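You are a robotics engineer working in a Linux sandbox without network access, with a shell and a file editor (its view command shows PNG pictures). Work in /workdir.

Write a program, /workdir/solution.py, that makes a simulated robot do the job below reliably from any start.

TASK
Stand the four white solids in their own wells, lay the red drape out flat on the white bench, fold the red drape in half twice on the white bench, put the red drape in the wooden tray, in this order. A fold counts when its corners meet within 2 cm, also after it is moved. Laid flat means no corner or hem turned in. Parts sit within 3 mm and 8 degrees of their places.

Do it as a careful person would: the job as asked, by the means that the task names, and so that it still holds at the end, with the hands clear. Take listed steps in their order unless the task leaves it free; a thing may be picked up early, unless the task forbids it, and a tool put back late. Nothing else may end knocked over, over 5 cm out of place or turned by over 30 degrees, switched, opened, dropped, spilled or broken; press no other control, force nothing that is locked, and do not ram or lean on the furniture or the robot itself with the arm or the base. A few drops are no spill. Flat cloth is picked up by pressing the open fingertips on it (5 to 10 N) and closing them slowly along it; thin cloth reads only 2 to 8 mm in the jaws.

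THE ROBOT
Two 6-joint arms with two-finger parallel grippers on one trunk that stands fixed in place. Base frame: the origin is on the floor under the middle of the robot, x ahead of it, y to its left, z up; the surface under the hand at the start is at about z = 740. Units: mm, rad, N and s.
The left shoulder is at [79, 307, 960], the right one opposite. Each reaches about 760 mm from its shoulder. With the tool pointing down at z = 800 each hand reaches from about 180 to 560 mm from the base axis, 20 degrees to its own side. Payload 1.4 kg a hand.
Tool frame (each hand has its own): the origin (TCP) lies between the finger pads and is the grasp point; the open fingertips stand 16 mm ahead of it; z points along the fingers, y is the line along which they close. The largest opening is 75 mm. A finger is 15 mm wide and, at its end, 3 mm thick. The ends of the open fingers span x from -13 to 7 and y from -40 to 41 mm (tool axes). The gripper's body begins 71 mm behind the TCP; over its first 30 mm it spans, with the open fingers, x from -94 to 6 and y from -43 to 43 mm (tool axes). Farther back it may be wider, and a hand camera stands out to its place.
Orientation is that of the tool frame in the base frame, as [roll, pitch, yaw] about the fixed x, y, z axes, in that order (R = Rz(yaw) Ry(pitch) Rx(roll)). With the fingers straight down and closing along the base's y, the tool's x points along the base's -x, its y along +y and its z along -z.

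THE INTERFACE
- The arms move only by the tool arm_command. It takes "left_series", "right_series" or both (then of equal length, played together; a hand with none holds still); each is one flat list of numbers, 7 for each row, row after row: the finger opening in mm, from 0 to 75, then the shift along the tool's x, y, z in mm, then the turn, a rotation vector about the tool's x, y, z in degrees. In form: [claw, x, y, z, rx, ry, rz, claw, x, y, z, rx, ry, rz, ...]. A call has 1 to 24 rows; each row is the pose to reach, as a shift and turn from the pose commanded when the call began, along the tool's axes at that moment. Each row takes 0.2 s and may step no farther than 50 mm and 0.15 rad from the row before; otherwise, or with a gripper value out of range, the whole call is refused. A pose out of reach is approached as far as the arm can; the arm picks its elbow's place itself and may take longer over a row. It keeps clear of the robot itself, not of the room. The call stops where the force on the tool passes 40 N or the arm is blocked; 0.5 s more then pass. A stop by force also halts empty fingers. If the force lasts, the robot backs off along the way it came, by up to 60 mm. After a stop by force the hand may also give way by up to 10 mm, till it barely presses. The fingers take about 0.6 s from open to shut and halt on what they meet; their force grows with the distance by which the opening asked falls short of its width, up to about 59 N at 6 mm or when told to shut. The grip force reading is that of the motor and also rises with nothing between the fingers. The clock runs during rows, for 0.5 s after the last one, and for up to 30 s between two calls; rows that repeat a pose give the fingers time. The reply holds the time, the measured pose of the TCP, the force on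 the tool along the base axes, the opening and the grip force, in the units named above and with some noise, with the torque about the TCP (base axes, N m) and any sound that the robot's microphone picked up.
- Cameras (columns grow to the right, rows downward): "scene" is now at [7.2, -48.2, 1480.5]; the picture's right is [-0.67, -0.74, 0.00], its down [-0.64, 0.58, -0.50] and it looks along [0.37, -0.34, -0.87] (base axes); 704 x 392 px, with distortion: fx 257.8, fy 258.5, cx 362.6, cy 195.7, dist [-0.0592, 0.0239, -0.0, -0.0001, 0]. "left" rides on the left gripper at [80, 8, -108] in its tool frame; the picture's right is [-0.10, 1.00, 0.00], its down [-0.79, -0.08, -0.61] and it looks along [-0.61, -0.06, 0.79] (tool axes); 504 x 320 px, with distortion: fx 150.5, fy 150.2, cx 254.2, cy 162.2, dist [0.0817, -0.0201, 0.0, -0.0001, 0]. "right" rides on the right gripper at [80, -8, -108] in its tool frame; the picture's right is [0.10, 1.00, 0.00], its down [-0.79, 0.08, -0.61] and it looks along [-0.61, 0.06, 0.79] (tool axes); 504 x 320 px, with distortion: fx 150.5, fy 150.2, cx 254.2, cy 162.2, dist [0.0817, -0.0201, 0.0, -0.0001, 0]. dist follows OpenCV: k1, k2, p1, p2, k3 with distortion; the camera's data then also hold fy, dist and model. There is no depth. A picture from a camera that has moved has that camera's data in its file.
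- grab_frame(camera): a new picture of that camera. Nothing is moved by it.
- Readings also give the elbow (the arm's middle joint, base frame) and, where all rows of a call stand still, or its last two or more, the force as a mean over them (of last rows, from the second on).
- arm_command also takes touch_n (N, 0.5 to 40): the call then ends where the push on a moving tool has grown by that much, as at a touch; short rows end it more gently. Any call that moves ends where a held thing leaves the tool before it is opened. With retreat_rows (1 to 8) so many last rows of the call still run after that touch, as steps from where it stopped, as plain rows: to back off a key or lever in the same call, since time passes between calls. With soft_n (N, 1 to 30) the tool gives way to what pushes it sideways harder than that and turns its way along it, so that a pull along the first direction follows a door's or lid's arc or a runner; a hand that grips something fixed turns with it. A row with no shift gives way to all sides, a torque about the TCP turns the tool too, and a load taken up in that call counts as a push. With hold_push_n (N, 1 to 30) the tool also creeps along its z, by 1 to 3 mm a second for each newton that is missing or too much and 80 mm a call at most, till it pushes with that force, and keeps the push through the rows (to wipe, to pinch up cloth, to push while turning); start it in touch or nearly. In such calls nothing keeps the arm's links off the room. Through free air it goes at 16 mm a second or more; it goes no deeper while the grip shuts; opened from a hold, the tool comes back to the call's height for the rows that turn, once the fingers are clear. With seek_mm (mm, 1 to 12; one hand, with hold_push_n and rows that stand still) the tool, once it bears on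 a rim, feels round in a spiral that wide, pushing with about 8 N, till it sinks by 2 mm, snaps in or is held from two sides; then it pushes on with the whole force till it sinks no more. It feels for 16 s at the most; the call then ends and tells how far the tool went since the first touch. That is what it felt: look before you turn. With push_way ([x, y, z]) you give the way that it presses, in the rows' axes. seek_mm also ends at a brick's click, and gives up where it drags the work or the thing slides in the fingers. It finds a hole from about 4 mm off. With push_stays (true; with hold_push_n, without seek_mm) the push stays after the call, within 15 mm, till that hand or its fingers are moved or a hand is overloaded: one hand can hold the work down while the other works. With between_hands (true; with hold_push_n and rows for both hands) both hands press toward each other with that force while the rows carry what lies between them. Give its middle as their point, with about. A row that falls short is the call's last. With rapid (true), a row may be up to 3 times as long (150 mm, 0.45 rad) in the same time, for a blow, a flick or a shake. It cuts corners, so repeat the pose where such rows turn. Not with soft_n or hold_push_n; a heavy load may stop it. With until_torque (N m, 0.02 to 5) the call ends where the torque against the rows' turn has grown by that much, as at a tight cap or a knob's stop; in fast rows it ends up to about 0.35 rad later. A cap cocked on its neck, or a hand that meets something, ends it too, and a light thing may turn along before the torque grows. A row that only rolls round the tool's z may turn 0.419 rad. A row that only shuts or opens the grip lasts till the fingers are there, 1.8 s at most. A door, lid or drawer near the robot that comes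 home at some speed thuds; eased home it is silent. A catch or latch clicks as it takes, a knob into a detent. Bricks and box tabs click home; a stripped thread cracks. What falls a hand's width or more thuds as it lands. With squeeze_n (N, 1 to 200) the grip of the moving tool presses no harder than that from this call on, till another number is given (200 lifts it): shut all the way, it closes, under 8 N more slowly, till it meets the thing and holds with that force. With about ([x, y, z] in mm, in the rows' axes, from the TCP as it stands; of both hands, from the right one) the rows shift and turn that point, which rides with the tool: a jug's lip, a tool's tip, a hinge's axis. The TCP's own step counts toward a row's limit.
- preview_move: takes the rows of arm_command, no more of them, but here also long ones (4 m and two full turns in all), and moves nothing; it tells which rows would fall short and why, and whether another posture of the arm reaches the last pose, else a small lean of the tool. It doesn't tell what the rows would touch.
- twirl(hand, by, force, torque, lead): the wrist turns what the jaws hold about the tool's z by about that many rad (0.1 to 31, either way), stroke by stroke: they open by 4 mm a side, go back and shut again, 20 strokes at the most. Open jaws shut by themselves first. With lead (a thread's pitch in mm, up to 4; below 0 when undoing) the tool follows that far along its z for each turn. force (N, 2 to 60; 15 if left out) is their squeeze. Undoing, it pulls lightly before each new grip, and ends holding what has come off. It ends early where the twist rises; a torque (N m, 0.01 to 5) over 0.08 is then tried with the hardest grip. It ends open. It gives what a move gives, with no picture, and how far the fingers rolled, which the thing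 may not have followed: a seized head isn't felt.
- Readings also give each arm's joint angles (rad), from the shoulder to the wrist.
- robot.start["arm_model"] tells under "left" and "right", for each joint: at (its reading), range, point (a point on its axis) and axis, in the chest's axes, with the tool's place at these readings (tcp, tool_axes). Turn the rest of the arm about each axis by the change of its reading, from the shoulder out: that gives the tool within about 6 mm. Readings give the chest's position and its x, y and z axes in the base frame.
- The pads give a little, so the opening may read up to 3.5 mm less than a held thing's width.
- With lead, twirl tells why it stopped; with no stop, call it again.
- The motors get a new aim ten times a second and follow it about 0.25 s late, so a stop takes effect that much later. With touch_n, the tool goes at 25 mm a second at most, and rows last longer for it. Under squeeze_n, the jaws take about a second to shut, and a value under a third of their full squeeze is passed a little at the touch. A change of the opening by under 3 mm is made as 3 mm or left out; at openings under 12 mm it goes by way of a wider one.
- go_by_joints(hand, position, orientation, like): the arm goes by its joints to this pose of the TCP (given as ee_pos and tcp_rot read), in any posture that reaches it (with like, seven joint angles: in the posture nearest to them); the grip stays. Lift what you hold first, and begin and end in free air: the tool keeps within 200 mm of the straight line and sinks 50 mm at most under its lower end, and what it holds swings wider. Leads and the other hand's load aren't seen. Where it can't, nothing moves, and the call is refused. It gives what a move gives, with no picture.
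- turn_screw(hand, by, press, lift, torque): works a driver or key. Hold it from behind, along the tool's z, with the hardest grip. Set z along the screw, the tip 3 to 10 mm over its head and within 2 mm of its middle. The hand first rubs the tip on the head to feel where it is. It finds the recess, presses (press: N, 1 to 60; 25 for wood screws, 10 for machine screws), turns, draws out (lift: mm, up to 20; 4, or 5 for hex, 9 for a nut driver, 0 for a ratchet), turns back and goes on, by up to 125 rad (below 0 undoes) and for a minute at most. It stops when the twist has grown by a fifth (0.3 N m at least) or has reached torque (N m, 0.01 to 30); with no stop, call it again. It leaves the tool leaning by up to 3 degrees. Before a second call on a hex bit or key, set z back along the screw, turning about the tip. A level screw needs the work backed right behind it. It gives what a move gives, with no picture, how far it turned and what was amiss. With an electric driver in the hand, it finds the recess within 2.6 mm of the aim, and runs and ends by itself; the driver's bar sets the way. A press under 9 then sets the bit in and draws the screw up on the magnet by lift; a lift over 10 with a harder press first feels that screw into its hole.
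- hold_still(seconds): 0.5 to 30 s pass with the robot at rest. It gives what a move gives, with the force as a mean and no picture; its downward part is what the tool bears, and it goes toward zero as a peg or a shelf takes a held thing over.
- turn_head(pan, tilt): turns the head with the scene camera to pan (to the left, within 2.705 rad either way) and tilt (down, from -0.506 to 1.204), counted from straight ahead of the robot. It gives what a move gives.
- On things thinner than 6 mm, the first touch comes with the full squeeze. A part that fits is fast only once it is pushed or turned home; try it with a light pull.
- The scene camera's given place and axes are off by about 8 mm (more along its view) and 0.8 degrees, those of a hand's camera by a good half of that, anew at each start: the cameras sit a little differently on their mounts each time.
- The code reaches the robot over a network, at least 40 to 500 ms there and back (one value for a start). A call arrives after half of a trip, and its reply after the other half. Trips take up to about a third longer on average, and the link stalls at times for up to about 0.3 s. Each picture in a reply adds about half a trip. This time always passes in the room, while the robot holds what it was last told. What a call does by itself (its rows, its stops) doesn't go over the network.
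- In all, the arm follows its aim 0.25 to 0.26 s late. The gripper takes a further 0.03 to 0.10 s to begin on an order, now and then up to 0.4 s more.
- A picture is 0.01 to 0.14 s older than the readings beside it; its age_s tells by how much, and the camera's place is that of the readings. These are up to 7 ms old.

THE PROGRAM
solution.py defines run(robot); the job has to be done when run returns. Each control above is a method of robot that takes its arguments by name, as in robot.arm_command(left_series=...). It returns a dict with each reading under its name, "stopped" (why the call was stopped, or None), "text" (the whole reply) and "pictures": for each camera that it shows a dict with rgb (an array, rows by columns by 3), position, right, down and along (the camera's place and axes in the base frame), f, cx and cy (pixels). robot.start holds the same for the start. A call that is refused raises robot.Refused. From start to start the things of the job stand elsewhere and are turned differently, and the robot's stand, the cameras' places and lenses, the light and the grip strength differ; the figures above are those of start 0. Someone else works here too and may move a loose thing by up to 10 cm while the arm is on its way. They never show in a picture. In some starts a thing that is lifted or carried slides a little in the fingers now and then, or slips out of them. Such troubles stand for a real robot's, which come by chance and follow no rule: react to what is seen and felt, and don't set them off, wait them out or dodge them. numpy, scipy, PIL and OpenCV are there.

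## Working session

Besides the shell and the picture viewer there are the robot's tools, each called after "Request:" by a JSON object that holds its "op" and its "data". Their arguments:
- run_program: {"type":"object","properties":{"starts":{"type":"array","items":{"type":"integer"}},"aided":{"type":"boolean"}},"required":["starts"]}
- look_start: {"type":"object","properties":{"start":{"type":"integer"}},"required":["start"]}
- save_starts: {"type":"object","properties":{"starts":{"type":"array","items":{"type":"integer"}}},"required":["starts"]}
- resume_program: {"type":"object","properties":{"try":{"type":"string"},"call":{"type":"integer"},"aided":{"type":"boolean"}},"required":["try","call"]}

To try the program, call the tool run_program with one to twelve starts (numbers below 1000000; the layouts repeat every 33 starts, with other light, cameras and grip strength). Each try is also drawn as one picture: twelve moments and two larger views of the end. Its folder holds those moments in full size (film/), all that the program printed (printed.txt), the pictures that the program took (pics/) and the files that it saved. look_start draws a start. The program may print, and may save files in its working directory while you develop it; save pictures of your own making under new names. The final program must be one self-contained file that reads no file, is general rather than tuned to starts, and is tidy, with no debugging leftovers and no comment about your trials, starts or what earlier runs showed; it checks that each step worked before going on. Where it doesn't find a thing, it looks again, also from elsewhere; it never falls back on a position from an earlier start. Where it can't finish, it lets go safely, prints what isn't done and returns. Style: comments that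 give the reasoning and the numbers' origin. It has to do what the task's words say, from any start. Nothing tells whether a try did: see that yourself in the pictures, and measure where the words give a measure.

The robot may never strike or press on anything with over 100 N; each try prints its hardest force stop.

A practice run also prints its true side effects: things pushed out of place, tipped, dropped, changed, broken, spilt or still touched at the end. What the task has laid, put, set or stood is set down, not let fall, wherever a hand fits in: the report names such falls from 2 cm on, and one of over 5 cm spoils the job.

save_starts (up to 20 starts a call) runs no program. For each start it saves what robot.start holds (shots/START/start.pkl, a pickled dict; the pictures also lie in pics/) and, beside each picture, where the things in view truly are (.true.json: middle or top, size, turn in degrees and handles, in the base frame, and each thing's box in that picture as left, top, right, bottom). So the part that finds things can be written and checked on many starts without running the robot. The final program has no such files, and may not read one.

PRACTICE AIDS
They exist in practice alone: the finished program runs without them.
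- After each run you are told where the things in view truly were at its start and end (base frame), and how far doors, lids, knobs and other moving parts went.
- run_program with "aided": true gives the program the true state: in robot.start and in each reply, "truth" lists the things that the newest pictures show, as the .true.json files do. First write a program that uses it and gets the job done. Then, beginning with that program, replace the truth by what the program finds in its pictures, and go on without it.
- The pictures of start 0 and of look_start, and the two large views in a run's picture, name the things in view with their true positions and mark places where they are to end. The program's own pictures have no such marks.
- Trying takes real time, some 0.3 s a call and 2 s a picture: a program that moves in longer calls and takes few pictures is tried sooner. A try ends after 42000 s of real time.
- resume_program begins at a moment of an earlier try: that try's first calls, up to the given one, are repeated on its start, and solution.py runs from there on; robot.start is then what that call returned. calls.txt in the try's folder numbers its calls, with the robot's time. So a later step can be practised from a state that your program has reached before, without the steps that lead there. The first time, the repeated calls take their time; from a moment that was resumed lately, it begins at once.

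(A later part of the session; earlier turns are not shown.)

```bash
cd /workdir && cat src/85_fold.py src/88_stow.py src/90_job.py
```

```text
# --------------------------------------------------------- folding the drape

HALF = DRAPE / 2
FOLD_HANG = HALF - 22  # how much of each half hangs from a pleat in the middle
FOLD_TILT = np.radians(45)
STRIP = Prism("drape", 4, HALF, 0.1, length=DRAPE)
TURNED_STRIP = Prism("drape", 4, DRAPE, 0.1, length=HALF)
PACKET = Prism("drape", 4, HALF, 0.1)


def side_middles(sheet):
    return sheet.p + np.outer((1, -1), sheet.depths[0] * sheet.R[:, 1])


class Folding:
    """The third step: two folds.

    Each time, both hands pleat the middle line and lift it. The halves fall together by their
    weight, and are drawn onto the bench as one. The corners are never touched, so they stay flat.
    """

    def __init__(self, hands, site):
        self.cell, self.hands, self.site = hands.cell, hands, site

    def quad(self, yaw):
        return Quad(Outline(self.cell.glance()), yaw)

    def crowding(self, sheet):
        """A cost for the room that a sheet lacks."""
        cell = self.cell
        lacks = [ROOM - room_round(sheet, [cell.holder, cell.tray]), ROOM / 2 - room_round(sheet, [cell.board]),
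                 ROOM - cell.edge_gap(sheet.place(sheet.corners)).min(), 205 - sheet.place(sheet.corners)[:, 0].min()]
        return np.square(np.maximum(lacks, 0) / 8).sum()

    def halve(self, quad, goal):
        """Fold the near half of a quad under the far one; goal's x axis points from the fold to the free edge."""
        cell, hands = self.cell, self.hands
        grips = hands.pair(*zip(middle_pleats(*quad.middles[::2])))
        if not grips:
            raise Failed("the middle of the drape is out of reach")
        f = goal.at(at_height(quad.p, BENCH_Z), rz(heading(grips[0].pinch.way))); inframe(cell, f)  # dev
        hands.take(grips, quad.outline)
        show(cell.look(), [], "got"); inframe(cell, f)  # dev
        span = norm(fingertips(cell.left.goal) - fingertips(cell.right.goal))
        hands.raise_both(120, rest=0)
        hands.carry(hands.abreast(goal, span, (150, FOLD_HANG + 28)), rz(goal.yaw - heading(grips[0].pinch.way)), step=20)
        span = hands.stretch(span + 30)
        cell.stay(cell.arms, 3)
        show(cell.look(), [], "hang"); inframe(cell, goal)  # dev
        # The descent begins shallow, so that a corner that hangs ahead is brushed back, not run over.
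        hands.carry(hands.abreast(goal, span, (138, FOLD_HANG + 8), (55, FOLD_HANG - 22), (-55, 42), (-82, 20)),
                    turn_matrix(-FOLD_TILT * goal.R[:, 1]), step=16)
        hands.release(-goal.R[:, 0], 24, np.outer((-20, -45), goal.R[:, 0]) + 12 * UP)
        quad = self.quad(goal.yaw)
        show(quad.outline.view, [], "folded"); drape("folded"); inframe(cell, goal); gaps(1 + int(span < HALF), goal.R); keep(cell, site=(self.site.p, self.site.R), yaw=goal.yaw)  # dev
        return quad

    def first(self):
        strips = [STRIP.at([x, self.site.p[1] + y, BENCH_Z], self.site.R)
                  for x, y in itertools.product(range(410, 451, 10), range(-100, 101, 10))]
        self.halve(self.quad(self.site.yaw), min(strips, key=lambda strip: (
            self.crowding(strip) + (strip.p[1] / 200) ** 2 + (strip.p[0] - 420) ** 2 / 900)))

    def turned_places(self, quad):
        """Where both hands get at the middle of the once folded drape side by side, the best first."""
        def cost(sheet):
            halfway = sheet.at((sheet.p + quad.p) / 2, rz((sheet.yaw + heading(quad.out[0])) / 2))
            return (self.crowding(sheet) + self.crowding(halfway) + (norm(sheet.p - quad.p) / 80) ** 2
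                    + ((sheet.yaw - 0.5) / 0.25) ** 2 + (max(0.0, sheet.p[1] - 40) / 70) ** 2)

        places = [TURNED_STRIP.at([x, quad.p[1] + y, BENCH_Z], rz(np.radians(yaw))) for x, y, yaw in itertools.product(
            range(380, 461, 20), range(-120, 121, 20), range(0, 46, 5))]
        for sheet in sorted(places, key=cost)[:200]:
            # It comes to lie a little off its aim.
            if all(self.hands.pair(*zip(middle_pleats(*side_middles(sheet.at(sheet.p + shift, rz(sheet.yaw + 0.1))))))
                   for shift in ([12, -12, 0], [12, 12, 0])):
                yield sheet

    def second(self):
        quad = self.quad(self.site.yaw)
        goal = next(self.turned_places(quad), None)
        if not goal:
            raise Failed("there is no room for the second fold")
        print("   turned", goal.p[:2], round(np.degrees(goal.yaw)), "%.1f" % self.crowding(goal))  # dev
        self.hands.slide(quad, goal)
        quad = self.quad(goal.yaw)
        show(quad.outline.view, [], "turned"); drape("turned"); gaps(1, goal.R @ rz(-np.pi / 2)); keep(self.cell, site=(self.site.p, self.site.R), yaw=goal.yaw)  # dev
        return self.finish(quad, goal.yaw)

    def finish(self, quad, yaw):
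        yaw = max(yaw, 0.6)  # the new fold is to face the tray as far as the arms allow
        self.halve(quad, PACKET.at(at_height(quad.p + 15 * level(yaw), BENCH_Z), rz(yaw)))
        return -level(yaw)
# --------------------------------------------------------- stowing the drape

EDGE_BITE = 34.0  # from the packet's edge to the inner finger
OVER_RIM = 65.0  # held so high, the drooping ends of the packet's edge clear the tray's 28 mm rim


class Stowing:
    """The last step: the packet is drawn over the tray's rim by a folded edge; hung up, it would collapse."""

    def __init__(self, hands, spine):
        self.cell, self.hands, self.spine = hands.cell, hands, spine

    def way(self, grip, tray):
        """The best way for a grip into the tray: its cost, the fingertips' points and the turn."""
        ways, start, out = [], grip.pinch.inner, -grip.pinch.way
        for axis in (level(tray.yaw + k * np.pi / 2) for k in range(4)):
            end, turn = at_height(tray.p + 72 * axis, BENCH_Z), wrap(heading(axis) - heading(out))
            # The packet trails the hand, so the way bends early and ends along the tray's axis.
            bend = end - 0.55 * norm(end - start) * axis
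            points = [(1 - t) ** 2 * start + 2 * t * (1 - t) * bend + t ** 2 * end for t in np.linspace(0, 1, 13)]
            strain = max(0.15 - grip.arm.leeway(points[i] + 30 * UP, rz(turn * i / 12) @ tool_turn(grip.yaw, lean))
                         for i, lean in ((9, 0.0), (12, 0.0)))
            ways.append((abs(turn) + norm(bend - start) / 100 - 0.0045 * norm(end - start) + 10 * max(0, strain),
                         points, turn))
        return min(ways, key=first)

    def run(self):
        cell, hands = self.cell, self.hands
        for _ in range(4):
            view = cell.glance()
            quad = Quad(Outline(view), heading(self.spine))
            beyond = abs((quad.corners - cell.tray.p) @ cell.tray.R)[:, :2].max()
            show(view, [cell.tray], "stow"); drape("stow"); gaps(3, rz(heading(-self.spine))); print("   beyond %.0f" % beyond); keep(cell)  # dev
            if beyond < 132:
                return
            # Only the last fold wraps all four layers.
            pinch = Pinch(quad.middles[3] - EDGE_BITE * quad.out[3], -quad.out[3])
            grips = [grip for arm in cell.arms for grip in hands.grips(arm, [pinch])[:1]]

            def best(tray):
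                return min(((self.way(grip, tray)[0] - grip.merit, grip) for grip in grips), key=first)

            def suits(tray):
                return sample(view.open, view.project(tray.place(0.9 * tray.corners))).all() and best(tray)[0] < 1.6

            goal = grips and nearest_place(cell, cell.tray, 330, suits)
            if not goal:
                raise Failed("no hand can draw the drape into the tray")
            if goal is not cell.tray and beyond > 200:
                cell.shift(cell.tray, goal)
            cost, grip = best(cell.tray)
            hands.take([grip], quad.outline)
            cell.refind(cell.tray, cell.look())
            gaps(3, rz(heading(-self.spine)))  # dev
            _, points, turn = self.way(grip, cell.tray)
            print("   stow %.2f" % cost, grip.arm.hand, "turn %.0f" % np.degrees(turn), "by spine %.1f" % (-grip.pinch.way @ self.spine))  # dev
            heights = [min(OVER_RIM, 18 + norm(p - points[-1])) for p in points]
            hands.carry({grip.arm: [p + z * UP for p, z in zip(points, heights)]}, rz(turn), step=14)
            cell.settle([grip.arm])
            cell.look(); gaps(3, rz(turn + heading(-self.spine)))  # dev
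            hands.release(-rz(turn) @ grip.pinch.way, 42)
            self.spine = rz(turn) @ self.spine
        raise Failed("the drape would not lie within the tray")
# -------------------------------------------------------------------- the job

STEPS = ["stand the solids in their wells", "lay the drape out flat", "fold the drape twice",
         "put the drape in the tray"]
ATTEMPTS = 3


class Job:
    """The steps in their order, each begun again when it goes wrong."""

    def __init__(self, robot):
        self.cell = Cell(robot)
        self.hands = Hands(self.cell)
        self.seating, self.spreading = Seating(self.cell), Spreading(self.hands)
        self.done = 0  # how many of the steps

    def persist(self, step):
        """Run a step, and again as long as it fails before it has disturbed the drape."""
        for _ in range(3):
            try:
                return step()
            except Moved as trouble:
                print(f"Looking again: {trouble}.")
                self.hands.give_up(self.spreading.site)
        raise Failed("the drape could not be gripped")

    def drape(self):
        for _ in range(ATTEMPTS):
            self.done = 1
            self.spreading.run()
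            try:
                self.done, folding = 2, Folding(self.hands, self.spreading.site)
                self.persist(folding.first)
                stowing = Stowing(self.hands, self.persist(folding.second))
                self.done = 3
                self.persist(stowing.run)
                self.done = 4
                return
            except Failed as trouble:
                print(f"Laying the drape out again: {trouble}.")
                self.hands.give_up(self.spreading.site)
        raise Failed("the drape did not come out right in any attempt")

    def work(self):
        self.cell.survey()
        self.seating.run()
        print("SEATED call", SPY[0].calls, "real %.0f" % (time.time() - T0)); keep(self.cell)  # dev
        self.drape()

    def free_hands(self):
        """After a step has been given up: let go of what is still held, and stand clear."""
        if any(arm.claw == 0 for arm in self.cell.arms):
            self.hands.give_up(self.spreading.site)
        self.cell.park(self.cell.arms)

    def put_back(self, thing):
        """Slide the tray or the holder back to where it stood."""
        cell, home = self.cell, self.cell.homes.get(thing and thing.name)
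        if home:
            cell.glance()
            if norm(thing.p - home.p) > 30 or abs(wrap(thing.yaw - home.yaw)) > 0.3:
                cell.shift(thing, home)
                if thing is cell.holder and self.done:
                    self.seating.finish()

    def run(self):
        cell = self.cell
        for part in (self.work, self.free_hands, lambda: self.put_back(cell.tray),
                     lambda: self.put_back(cell.holder), self.free_hands):
            try:
                part()
            except (Failed, cell.robot.Refused) as trouble:
                print(f"Giving this up: {trouble}.")
                print(traceback.format_exc())  # dev
        print("Not done: " + "; ".join(STEPS[self.done:]) + "." if self.done < len(STEPS) else "All steps are done.")


def run(robot):
    Job(robot).run()
```

```bash
cd /workdir && cat src/75_hands.py
```

```text
# -------------------------------------------------------- handling the drape

FINGERTIP = np.array([0.0, 0.0, TIP])
TIP_HALF = 7.0  # half the length of a fingertip's end
PRESS = 7.0  # N
DRAW = 30.0  # how far a hem that has been set down is drawn on
EMPTY = 0.6  # shut fingers read 0 mm, with one layer between them 1.4 mm or more


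class Pinch:
    """Where the two fingertips come down: the inner one on the cloth, where it stays, and the
    outer one on the bench beside it, from where it shoves the edge against the other."""

    span = 58.0
    tipped = 0.033  # rad; the outer finger stands 2 mm lower, so that no edge gets under it
    drift = 0.5     # the share of the span by which the hand moves as it shuts

    def __init__(self, inner, way, merit=0.0):
        self.inner, self.way, self.merit = at_height(inner, BENCH_Z), way, merit
        self.p, self.outer = self.inner - self.span / 2 * way, self.inner - self.span * way
        self.yaw = heading(way) + np.pi / 2


class Pleat(Pinch):
    """A pinch with both fingertips on the cloth.

    The cloth keeps the crease of a pinch, so that an edge stays turned in after it.
    A pleat, though, can be drawn flat again by the fingers that made it.
    """

    span, tipped = 64.0, 0.0
    margin = 16.0  # from the hems to the outer fingertip, which may land 8 mm off
    depth = span + margin


class DrawnPleat(Pleat):
    """The fingers open wider than they began, to draw the pleat taut."""

    span = 74.0


class ShortPleat(Pleat):
    """For a corner of which little lies bare."""

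    span, depth = 52.0, 66.0


class MiddlePleat(Pleat):
    """A pleat that both fingers gather alike, so that its ridge forms midway."""

    span, drift = 48.0, 0.0


class Dab(Pinch):
    """Shut fingertips that only press on the cloth."""

    span, tipped = 0.0, 0.0


def hem_pleats(left, right):
    """Pleats at both ends of a hem, as seen from outside the cloth."""
    along = unit(right - left)
    inward = np.cross(UP, along)
    return [Pleat(end + Pleat.margin * way + Pleat.depth * inward, inward) for end, way in ((left, along), (right, -along))]


def middle_pleats(left, right):
    """Pleats at both ends of a line along which the drape is to be lifted."""
    along = unit(right - left)
    away = np.cross(UP, along)
    return [MiddlePleat(end + Pleat.margin * way + MiddlePleat.span / 2 * away, away)
            for end, way in ((left, along), (right, -along))]


SKEWS = np.radians(np.arange(-45, 46, 15))
BITE = 30.0


def tip_pinches(point, hems, across):
    """Ways to pinch a tip of the cloth; it hangs best from fingers that close across the lifted edge."""
    middle = unit(hems[0] + hems[1])
    # From here on the cloth is wide enough for a fingertip that is a few millimetres off.
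    base = point + min(14 / norm(np.cross(middle, hems[0])), 30) * middle
    return [Pinch(base + BITE * way, way, 0.2 * way @ across) for way in (rz(skew) @ middle for skew in SKEWS)]


def corner_pleats(point, hems, across):
    """Ways to pleat a true corner, so far from its tip that the cloth's weight opens the crease again."""
    lifted, side = sorted(hems, key=lambda hem: hem @ across)
    outer = point + Pleat.margin * lifted + (ShortPleat.depth - ShortPleat.span) * side
    return [ShortPleat(outer + ShortPleat.span * way, way, way @ side - 0.6)
            for way in (unit(side + share * lifted) for share in (0.0, 0.25, 0.55, 1.0))]


class Grip:
    """A way for an arm to stand on a pinch."""

    def __init__(self, arm, pinch, yaw, lean):
        self.arm, self.pinch, self.yaw, self.lean = arm, pinch, yaw, lean
        self.R = turn_matrix(pinch.tipped * np.cross(pinch.way, UP)) @ tool_turn(yaw, lean)
        self.facing = np.sign(self.R[:, 1] @ pinch.way)  # which of the fingers is the inner one
        self.merit = pinch.merit - 0.3 * lean ** 2
        self.q = arm.joints(*self.pose())

    def pose(self, height=0.0, shut=False):
        """The tool's pose with the lowest corners of its fingertips so high over the bench."""
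        lowest = FINGERTIP - [TIP_HALF * np.clip(8 * self.R[2, 0], -1, 1), 0, 0]
        middle = self.pinch.p + shut * self.pinch.drift * self.pinch.span * self.pinch.way - self.R @ FINGERTIP
        return at_height(middle, BENCH_Z + height - self.R[2] @ lowest), self.R


def resampled(points, count):
    """So many points at even steps along a broken line, its first point left out."""
    return spread_over(points, count, np.cumsum(np.append(0, norm(np.diff(points, axis=0)) + 1e-6)))


def give_way(wishes, tilts, obstacles=()):
    """Tilt hands about their fingertips ({arm: (place, turn)}) no more than reach, obstacles and each other demand.

    The search begins at tilts, a rotation vector for each hand. Gives the new
    tilts, the joint angles by hand, and by how much the worst margin falls short.
    """
    def poses(x):
        turns = [turn_matrix(tilt) @ R for tilt, (_, R) in zip(x.reshape(-1, 3), wishes.values())]
        return {arm: (tip - R @ FINGERTIP, R) for R, (arm, (tip, _)) in zip(turns, wishes.items())}

    def joints(x):
        return {arm.hand: arm.joints(*pose) for arm, pose in poses(x).items()}

    def lacks(x):
        margins = [arm.leeways(*pose) - 0.1 for arm, pose in poses(x).items()]
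        for p, R in poses(x).values():
            balls = OPEN_HAND[BEHIND_FINGERS]
            margins += [[(thing.gap(p + balls[:, :3] @ R.T) - balls[:, 3] - 12).min() / 100] for thing in obstacles]
        if len(wishes) == 2:
            margins.append([(arms_gap(**joints(x)) - ARMS_APART) / 150])
        return np.maximum(-np.concatenate(margins), 0)

    def residuals(x):
        # A twist about the vertical wrinkles the cloth more than a tilt does.
        return np.concatenate([x * np.tile([1, 1, 1.5], len(wishes)), 0.7 * (x - tilts), 15 * lacks(x)])

    if tilts.any() or lacks(tilts).any():
        tilts = least_squares(lambda x: residuals(x - 1), tilts + 1, diff_step=2e-3, ftol=1e-2, xtol=1e-3,
                              x_scale=0.1, max_nfev=25).x.round(3) - 1
    return tilts, joints(tilts), lacks(tilts).max()


def openings(grips):
    return {grip.arm: grip.pinch.span for grip in grips}


def fingertips(pose):
    return pose[0] + pose[1] @ FINGERTIP


class Hands:
    """Pinching, carrying and releasing cloth."""

    def __init__(self, cell):
        self.cell = cell
        self.held = {}     # the grip of each arm that holds cloth
        self.bearing = {}  # the turn that is wished for its hand
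        self.tilt = {}     # and how that has given way
        self.landed = {}   # where its inner finger truly came down

    def obstacles(self):
        """What the hands must keep clear of; of the tray, only its walls."""
        tray = self.cell.tray
        walls = [TRAY_WALL.at(tray.place(136 * level(side)), tray.R @ rz(side)) for side in np.arange(4) * np.pi / 2]
        return walls + [thing for thing in self.cell.obstacles(but=SHEET) if thing is not tray]

    def grips(self, arm, pinches):
        """The grips of an arm on any of the pinches that are within its reach, the best first."""
        grips, obstacles, balls = [], self.obstacles(), hand_balls(pinches[0].span)
        balls = balls[balls[:, 2] < 0]  # the fingertips are meant to touch the bench
        pinches = [pinch for pinch in pinches if min(
            thing.gap(np.linspace(pinch.outer, pinch.inner, 4) + 6 * UP).min() for thing in obstacles) > 15]
        for pinch, flip in itertools.product(pinches, (0, np.pi)):
            azimuth = heading(pinch.p - arm.shoulder)
            for lean in LEANS:
                grip = Grip(arm, pinch, azimuth + wrap(pinch.yaw + flip - azimuth), lean)
                ease = self.cell.ease(arm, *grip.pose(), balls, obstacles)
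                grip.merit += min(ease, 0.45) - 0.03 * abs(grip.yaw - azimuth)
                grips += [grip] * bool(ease > 0.05)
        return sorted(grips, key=lambda grip: -grip.merit)

    def pair(self, for_left, for_right, suits=bool):
        """The best grips of both hands, on their choices of pinches, that keep the arms apart, or None."""
        lefts = list(filter(suits, self.grips(self.cell.left, for_left)))
        pairs = itertools.product(lefts, lefts and filter(suits, self.grips(self.cell.right, for_right)))
        for pair in sorted(pairs, key=lambda pair: -pair[0].merit - pair[1].merit)[:8000]:
            if (arms_gap(pair[0].q, pair[1].q) > ARMS_APART
                    and arms_gap(*(grip.arm.joints(*grip.pose(LIFT)) for grip in pair)) > ARMS_APART):
                return pair
        return None

    def hem_pair(self, ends, goals):
        """Grips on the ends of a hem with which it can be set down again at goals, or None."""
        landings = {(arm, grip.facing) for arm, pleat in zip(self.cell.arms, hem_pleats(*goals))
                    for grip in self.grips(arm, [pleat])}
        return self.pair(*zip(hem_pleats(*ends)), lambda grip: (grip.arm, grip.facing) in landings)

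    def hover(self, grips):
        self.cell.travel_all({grip.arm: grip.pose(LIFT) for grip in grips}, claw=openings(grips), rest=0)
        self.cell.play({grip.arm: grip.arm.line(*grip.pose(40), 20) for grip in grips})

    def approach(self, grips, outline):
        """Bring the hands over their pinches, and see that the drape still lies as in outline."""
        cell = self.cell
        self.hover(grips)
        shares = [outline.agreement(cell.look(grip.arm), grip.pinch.p) for grip in grips]
        for grip, share in zip(grips, shares): print("   agreement %.2f" % share, grip.arm.hand, grip.pinch.inner[:2], np.degrees([grip.yaw, grip.lean]).round(), "%.2f" % grip.merit, type(grip.pinch).__name__)  # dev
        if min(shares) < 0.75:
            # Glare can hide the cloth's colour from a hand's camera, so the head has the last word.
            view = cell.glance()
            if min(outline.agreement(view, grip.pinch.p) for grip in grips) < 0.88:
                raise Moved("the drape no longer lies where it was seen")
            self.hover(grips)

    def press(self, grips, force):
        """Set the fingertips down and press them on."""
        cell, arms = self.cell, [grip.arm for grip in grips]
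        cell.play({grip.arm: grip.arm.line(*grip.pose(30), 20, rows=3) for grip in grips}, claw=openings(grips))
        cell.settle(arms, tries=2)
        cell.play({grip.arm: grip.arm.line(*grip.pose(8), 6) for grip in grips}, rest=0)
        if any(arm.pose[0][2] > arm.goal[0][2] + 13 for arm in arms):
            raise Moved("a finger has landed on something")
        if grips[0].pinch.drift == 0: print("   hover", *[arm.pose[0] - arm.goal[0] for arm in arms])  # dev
        cell.play({grip.arm: grip.arm.line(*grip.pose(), rows=4) for grip in grips}, push=-force * UP)
        for grip in grips:
            self.bearing[grip.arm], self.tilt[grip.arm] = grip.R, np.zeros(3)

    def pinch(self, grips, rows=10):
        """Press the open fingertips down, close them slowly and lift them a little."""
        cell, arms = self.cell, [grip.arm for grip in grips]
        self.press(grips, PRESS)
        for arm in arms: print("   pressed", arm.hand, arm.pose[0] - arm.goal[0], arm.force)  # dev
        for grip in grips:
            self.held[grip.arm] = grip
            self.landed[grip.arm] = at_height(fingertips(grip.arm.pose) + grip.pinch.inner - grip.pinch.p, BENCH_Z)
        cell.play({grip.arm: grip.arm.line(*grip.pose(shut=True), rows=rows) for grip in grips},
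                  push=-PRESS * UP, claw=0.0)
        for arm in arms: print("   shut", arm.hand, arm.pose[0] - arm.goal[0], arm.force)  # dev
        cell.play({grip.arm: grip.arm.line(*grip.pose(15, shut=True), 7) for grip in grips})
        print("   widths", [arm.width for arm in arms], "call", SPY[0].calls)  # dev

    def take(self, grips, outline):
        self.approach(grips, outline)
        self.pinch(grips)
        if any(grip.arm.width < EMPTY for grip in grips):
            raise Moved("the fingers got no cloth")

    def carry(self, ways, turn=np.eye(3), step=25.0, **options):
        """Take the fingertips along broken lines ({arm: points}) while the hands turn by a matrix.

        Cloth doesn't mind a twist, so the hands give way as far as the arms need it.
        """
        lines, vector = [[fingertips(arm.goal), *points] for arm, points in ways.items()], turn_vector(turn)
        count = int(max(150 * norm(vector), *(norm(np.diff(line, axis=0)).sum() for line in lines)) / step) + 1
        tilts, rows = np.concatenate([self.tilt[arm] for arm in ways]), []
        worst = 0  # dev
        for t, *places in zip(np.arange(1, count + 1) / count, *(resampled(line, count) for line in lines)):
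            near = [thing for thing in self.cell.obstacles(but=SHEET) if thing.gap(np.array(places)).min() < 180]
            tilts, joints, lack = give_way(
                {arm: (p, turn_matrix(t * vector) @ self.bearing[arm]) for arm, p in zip(ways, places)}, tilts, near)
            worst = max(worst, lack)  # dev
            if lack > 0.2:
                print("   lack %.2f" % lack, places, np.degrees(tilts).round())  # dev
                raise Failed("the hands cannot carry the drape that way")
            rows.append(joints)
        if worst > 0.02 or abs(tilts).max() > 0.5: print("   lack %.2f" % worst, np.degrees(tilts).round())  # dev
        for arm, tilt in zip(ways, tilts.reshape(-1, 3)):
            self.tilt[arm], self.bearing[arm] = tilt, turn @ self.bearing[arm]
        self.cell.play({arm: [row[arm.hand] for row in rows] for arm in ways}, **options)
        if any(arm.claw == 0 and arm.width < EMPTY for arm in self.held):
            raise Failed("the drape has slipped from the fingers")

    def slide(self, quad, goal):
        """Press on both ends of the folded drape and turn it on the bench, till its left end lies along goal's x."""
        cell, reach, yaw = self.cell, 125.0, heading(quad.middles[0] - quad.middles[2])
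        grips = self.pair(*([Dab(quad.p + side * reach * level(yaw), level(way)) for way in np.arange(4) * np.pi / 4]
                            for side in (1, -1)))
        if not grips:
            raise Failed("the hands cannot both reach the folded drape")
        self.approach(grips, quad.outline)
        self.press(grips, 2)
        # The hands part a little, lest they push up a ridge.
        self.carry({arm: [at_height(quad.p + t * (goal.p - quad.p), BENCH_Z + 2)
                          + side * (reach + 4 * t) * level(yaw + t * (goal.yaw - yaw)) for t in np.linspace(0, 1, 9)[1:]]
                    for arm, side in zip(cell.arms, (1, -1))}, rz(goal.yaw - yaw), step=12, push=-2 * UP)
        print("   slid", *[(arm.pose[0] - arm.goal[0], arm.force) for arm in cell.arms])  # dev
        self.raise_both(LIFT)

    def raise_both(self, height, rest=2):
        self.carry({arm: [fingertips(arm.goal) + height * UP] for arm in self.cell.arms}, step=16, rest=rest)

    def stroke(self, outline, start, end):
        """Hold the drape down with one hand and stroke over it with the other; tells whether they reach."""
        cell, way = self.cell, unit(end - start)

        def combs(places):
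            return [Dab(p, rz(skew) @ way, -0.1 * abs(skew)) for p in places for skew in SKEWS]

        def kind(grip):
            return grip.pinch.yaw, grip.facing, grip.lean

        holds = combs(start - np.outer((180, 220, 260), way))
        for arm, other in itertools.permutations(sorted(cell.arms, key=lambda arm: norm(end - arm.shoulder))):
            kinds, choices = set(map(kind, self.grips(arm, combs([end])))), {arm: combs([start]), other: holds}
            grips = holds and kinds and self.pair(choices[cell.left], choices[cell.right],
                                                  lambda grip: grip.arm is other or kind(grip) in kinds)
            if grips:
                self.approach(grips, outline)
                self.press(grips, 1.5)
                cell.stay([other], 2, push=-9 * UP, rest=1)
                self.carry({arm: [fingertips(arm.goal) + end - start]}, step=10, push=-1.5 * UP)
                print("   stroked", *[(a.pose[0] - a.goal[0], a.force) for a in (arm, other)])  # dev
                self.carry({arm: [fingertips(arm.goal) + 25 * UP]}, rest=0)
                self.raise_both(LIFT, rest=0)
                return True
        return False

    def abreast(self, frame, span, *stations):
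        """Ways for both hands, span apart, through stations (x, z) of a frame."""
        return {arm: [frame.place(np.array([x, side * span / 2, z])) for x, z in stations]
                for arm, side in zip(self.cell.arms, (1, -1))}

    def set_down(self, ends, station):
        """Lay the ends of a pleated hem at these places, coming through a station (so far short, so high).

        The hands land backward, which splays the hem out ahead of them. Then the
        fingertips are pressed down and opened as they go on, which draws the pleats out.
        """
        cell, along = self.cell, unit(ends[0] - ends[1])

        def short(grip, by, height):
            p, R = grip.pose(height, shut=True)
            return p + by * grip.pinch.way, R

        pleats = []
        for arm, pleat in zip(cell.arms, hem_pleats(*ends)):
            taken = self.held[arm].pinch
            off = rz(pleat.yaw - taken.yaw) @ (self.landed[arm] - taken.inner)
            pleats.append([DrawnPleat(pleat.inner + off, pleat.way)])
        grips = self.pair(*pleats, lambda grip: grip.facing == self.held[grip.arm].facing)
        if not grips:
            raise Failed("the hem cannot be set down there")
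        self.carry({grip.arm: [grip.pinch.inner + by * grip.pinch.way + z * UP for by, z in (station, (DRAW - 12, 48))]
                    for grip in grips}, step=20, rest=0)
        cell.play({grip.arm: grip.arm.line(*short(grip, DRAW - 14, 38), 12, rows=2) for grip in grips}, rest=0)
        cell.play({grip.arm: grip.arm.line(*short(grip, DRAW, 8), 8) for grip in grips})
        cell.play({grip.arm: grip.arm.line(*short(grip, DRAW, 0), rows=3) for grip in grips}, push=-5 * UP)
        print("   set", *[g.arm.pose[0] - g.arm.goal[0] for g in grips], np.degrees([g.lean for g in grips]))  # dev
        cell.play({grip.arm: grip.arm.line(grip.pose()[0] + side * 3 * along, rows=12)
                   for grip, side in zip(grips, (1, -1))}, push=-4 * UP, claw=DrawnPleat.span)
        print("   opened", *[g.arm.pose[0] - g.arm.goal[0] for g in grips])  # dev
        cell.play({grip.arm: grip.arm.line(grip.arm.goal[0] + LIFT * UP, step=15) for grip in grips}, rest=0)
        self.held = {}

    def release(self, toward, opening=50.0, comb=()):
        """Open toward one side only, so that the finger that bears on the cloth doesn't drag it, and rise.

        The pinched hem stands up between the fingers and would topple back. To comb it flat,
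        the fingertips first pass points that are given from where they are, with heights over the bench.
        """
        opened, ways, middle = {}, {}, np.mean([arm.goal[0] for arm in self.held], 0)
        for arm in self.held:
            p, R = arm.goal
            out = opening / 2 * R[:, 1] * np.sign(R[:, 1] @ (toward + 0.5 * unit(p - middle)))
            opened[arm] = [fingertips(arm.goal) + out + 2 * max(0.0, -out[2]) * UP]
            foot = at_height(opened[arm][0], BENCH_Z + abs(out[2]) + TIP_HALF * abs(R[2, 0]))
            ways[arm] = opened[arm] + [foot + point for point in comb]
        self.carry(opened, step=6, claw=opening)
        self.carry({arm: way + [way[-1] + LIFT * UP] for arm, way in ways.items()}, step=10 if len(comb) else 20)
        self.held = {}

    def give_up(self, site):
        """After a mishap: lower what is still held onto the site, and get the hands clear."""
        cell = self.cell
        self.held = {arm: grip for arm, grip in self.held.items() if arm.claw == 0 and arm.width > EMPTY}
        idle = [arm for arm in cell.arms if arm not in self.held]
        try:
            if idle:
                cell.let_go(idle, Pinch.span)
                cell.park(idle)
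            if self.held:
                tips = {arm: fingertips(arm.goal) for arm in self.held}
                middle = np.mean(list(tips.values()), 0)
                # Cloth that hangs is drawn out over the site; cloth that lies is left there.
                way = [at_height(middle, BENCH_Z + 20)]
                if middle[2] > CLEAR_Z:
                    way = site.place(np.array([[-60, 0, middle[2] - BENCH_Z], [130, 0, 20]]))
                self.carry({arm: tip - middle + np.array(way) for arm, tip in tips.items()}, step=20)
                self.release(site.R[:, 0])
        except Failed as trouble:
            print(f"Letting go where the hands are: {trouble}.")
            for arm in cell.arms:
                arm.claw = Pinch.span
            cell.back_off(cell.arms)
            self.held = {}

    def stretch(self, most):
        """Draw the hands apart till the cloth between them is taut; gives their distance."""
        left, right = arms = self.cell.arms
        while True:
            ends = [fingertips(arm.goal) for arm in arms]
            asked, span = norm(ends[0] - ends[1]), norm(fingertips(left.pose) - fingertips(right.pose))
            if asked - span > 14 or asked > most:
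                print("   stretch %.0f %.0f" % (asked, span))  # dev
                return span
            out = 12 * unit(ends[0] - ends[1])
            self.carry({left: [ends[0] + out], right: [ends[1] - out]})
```

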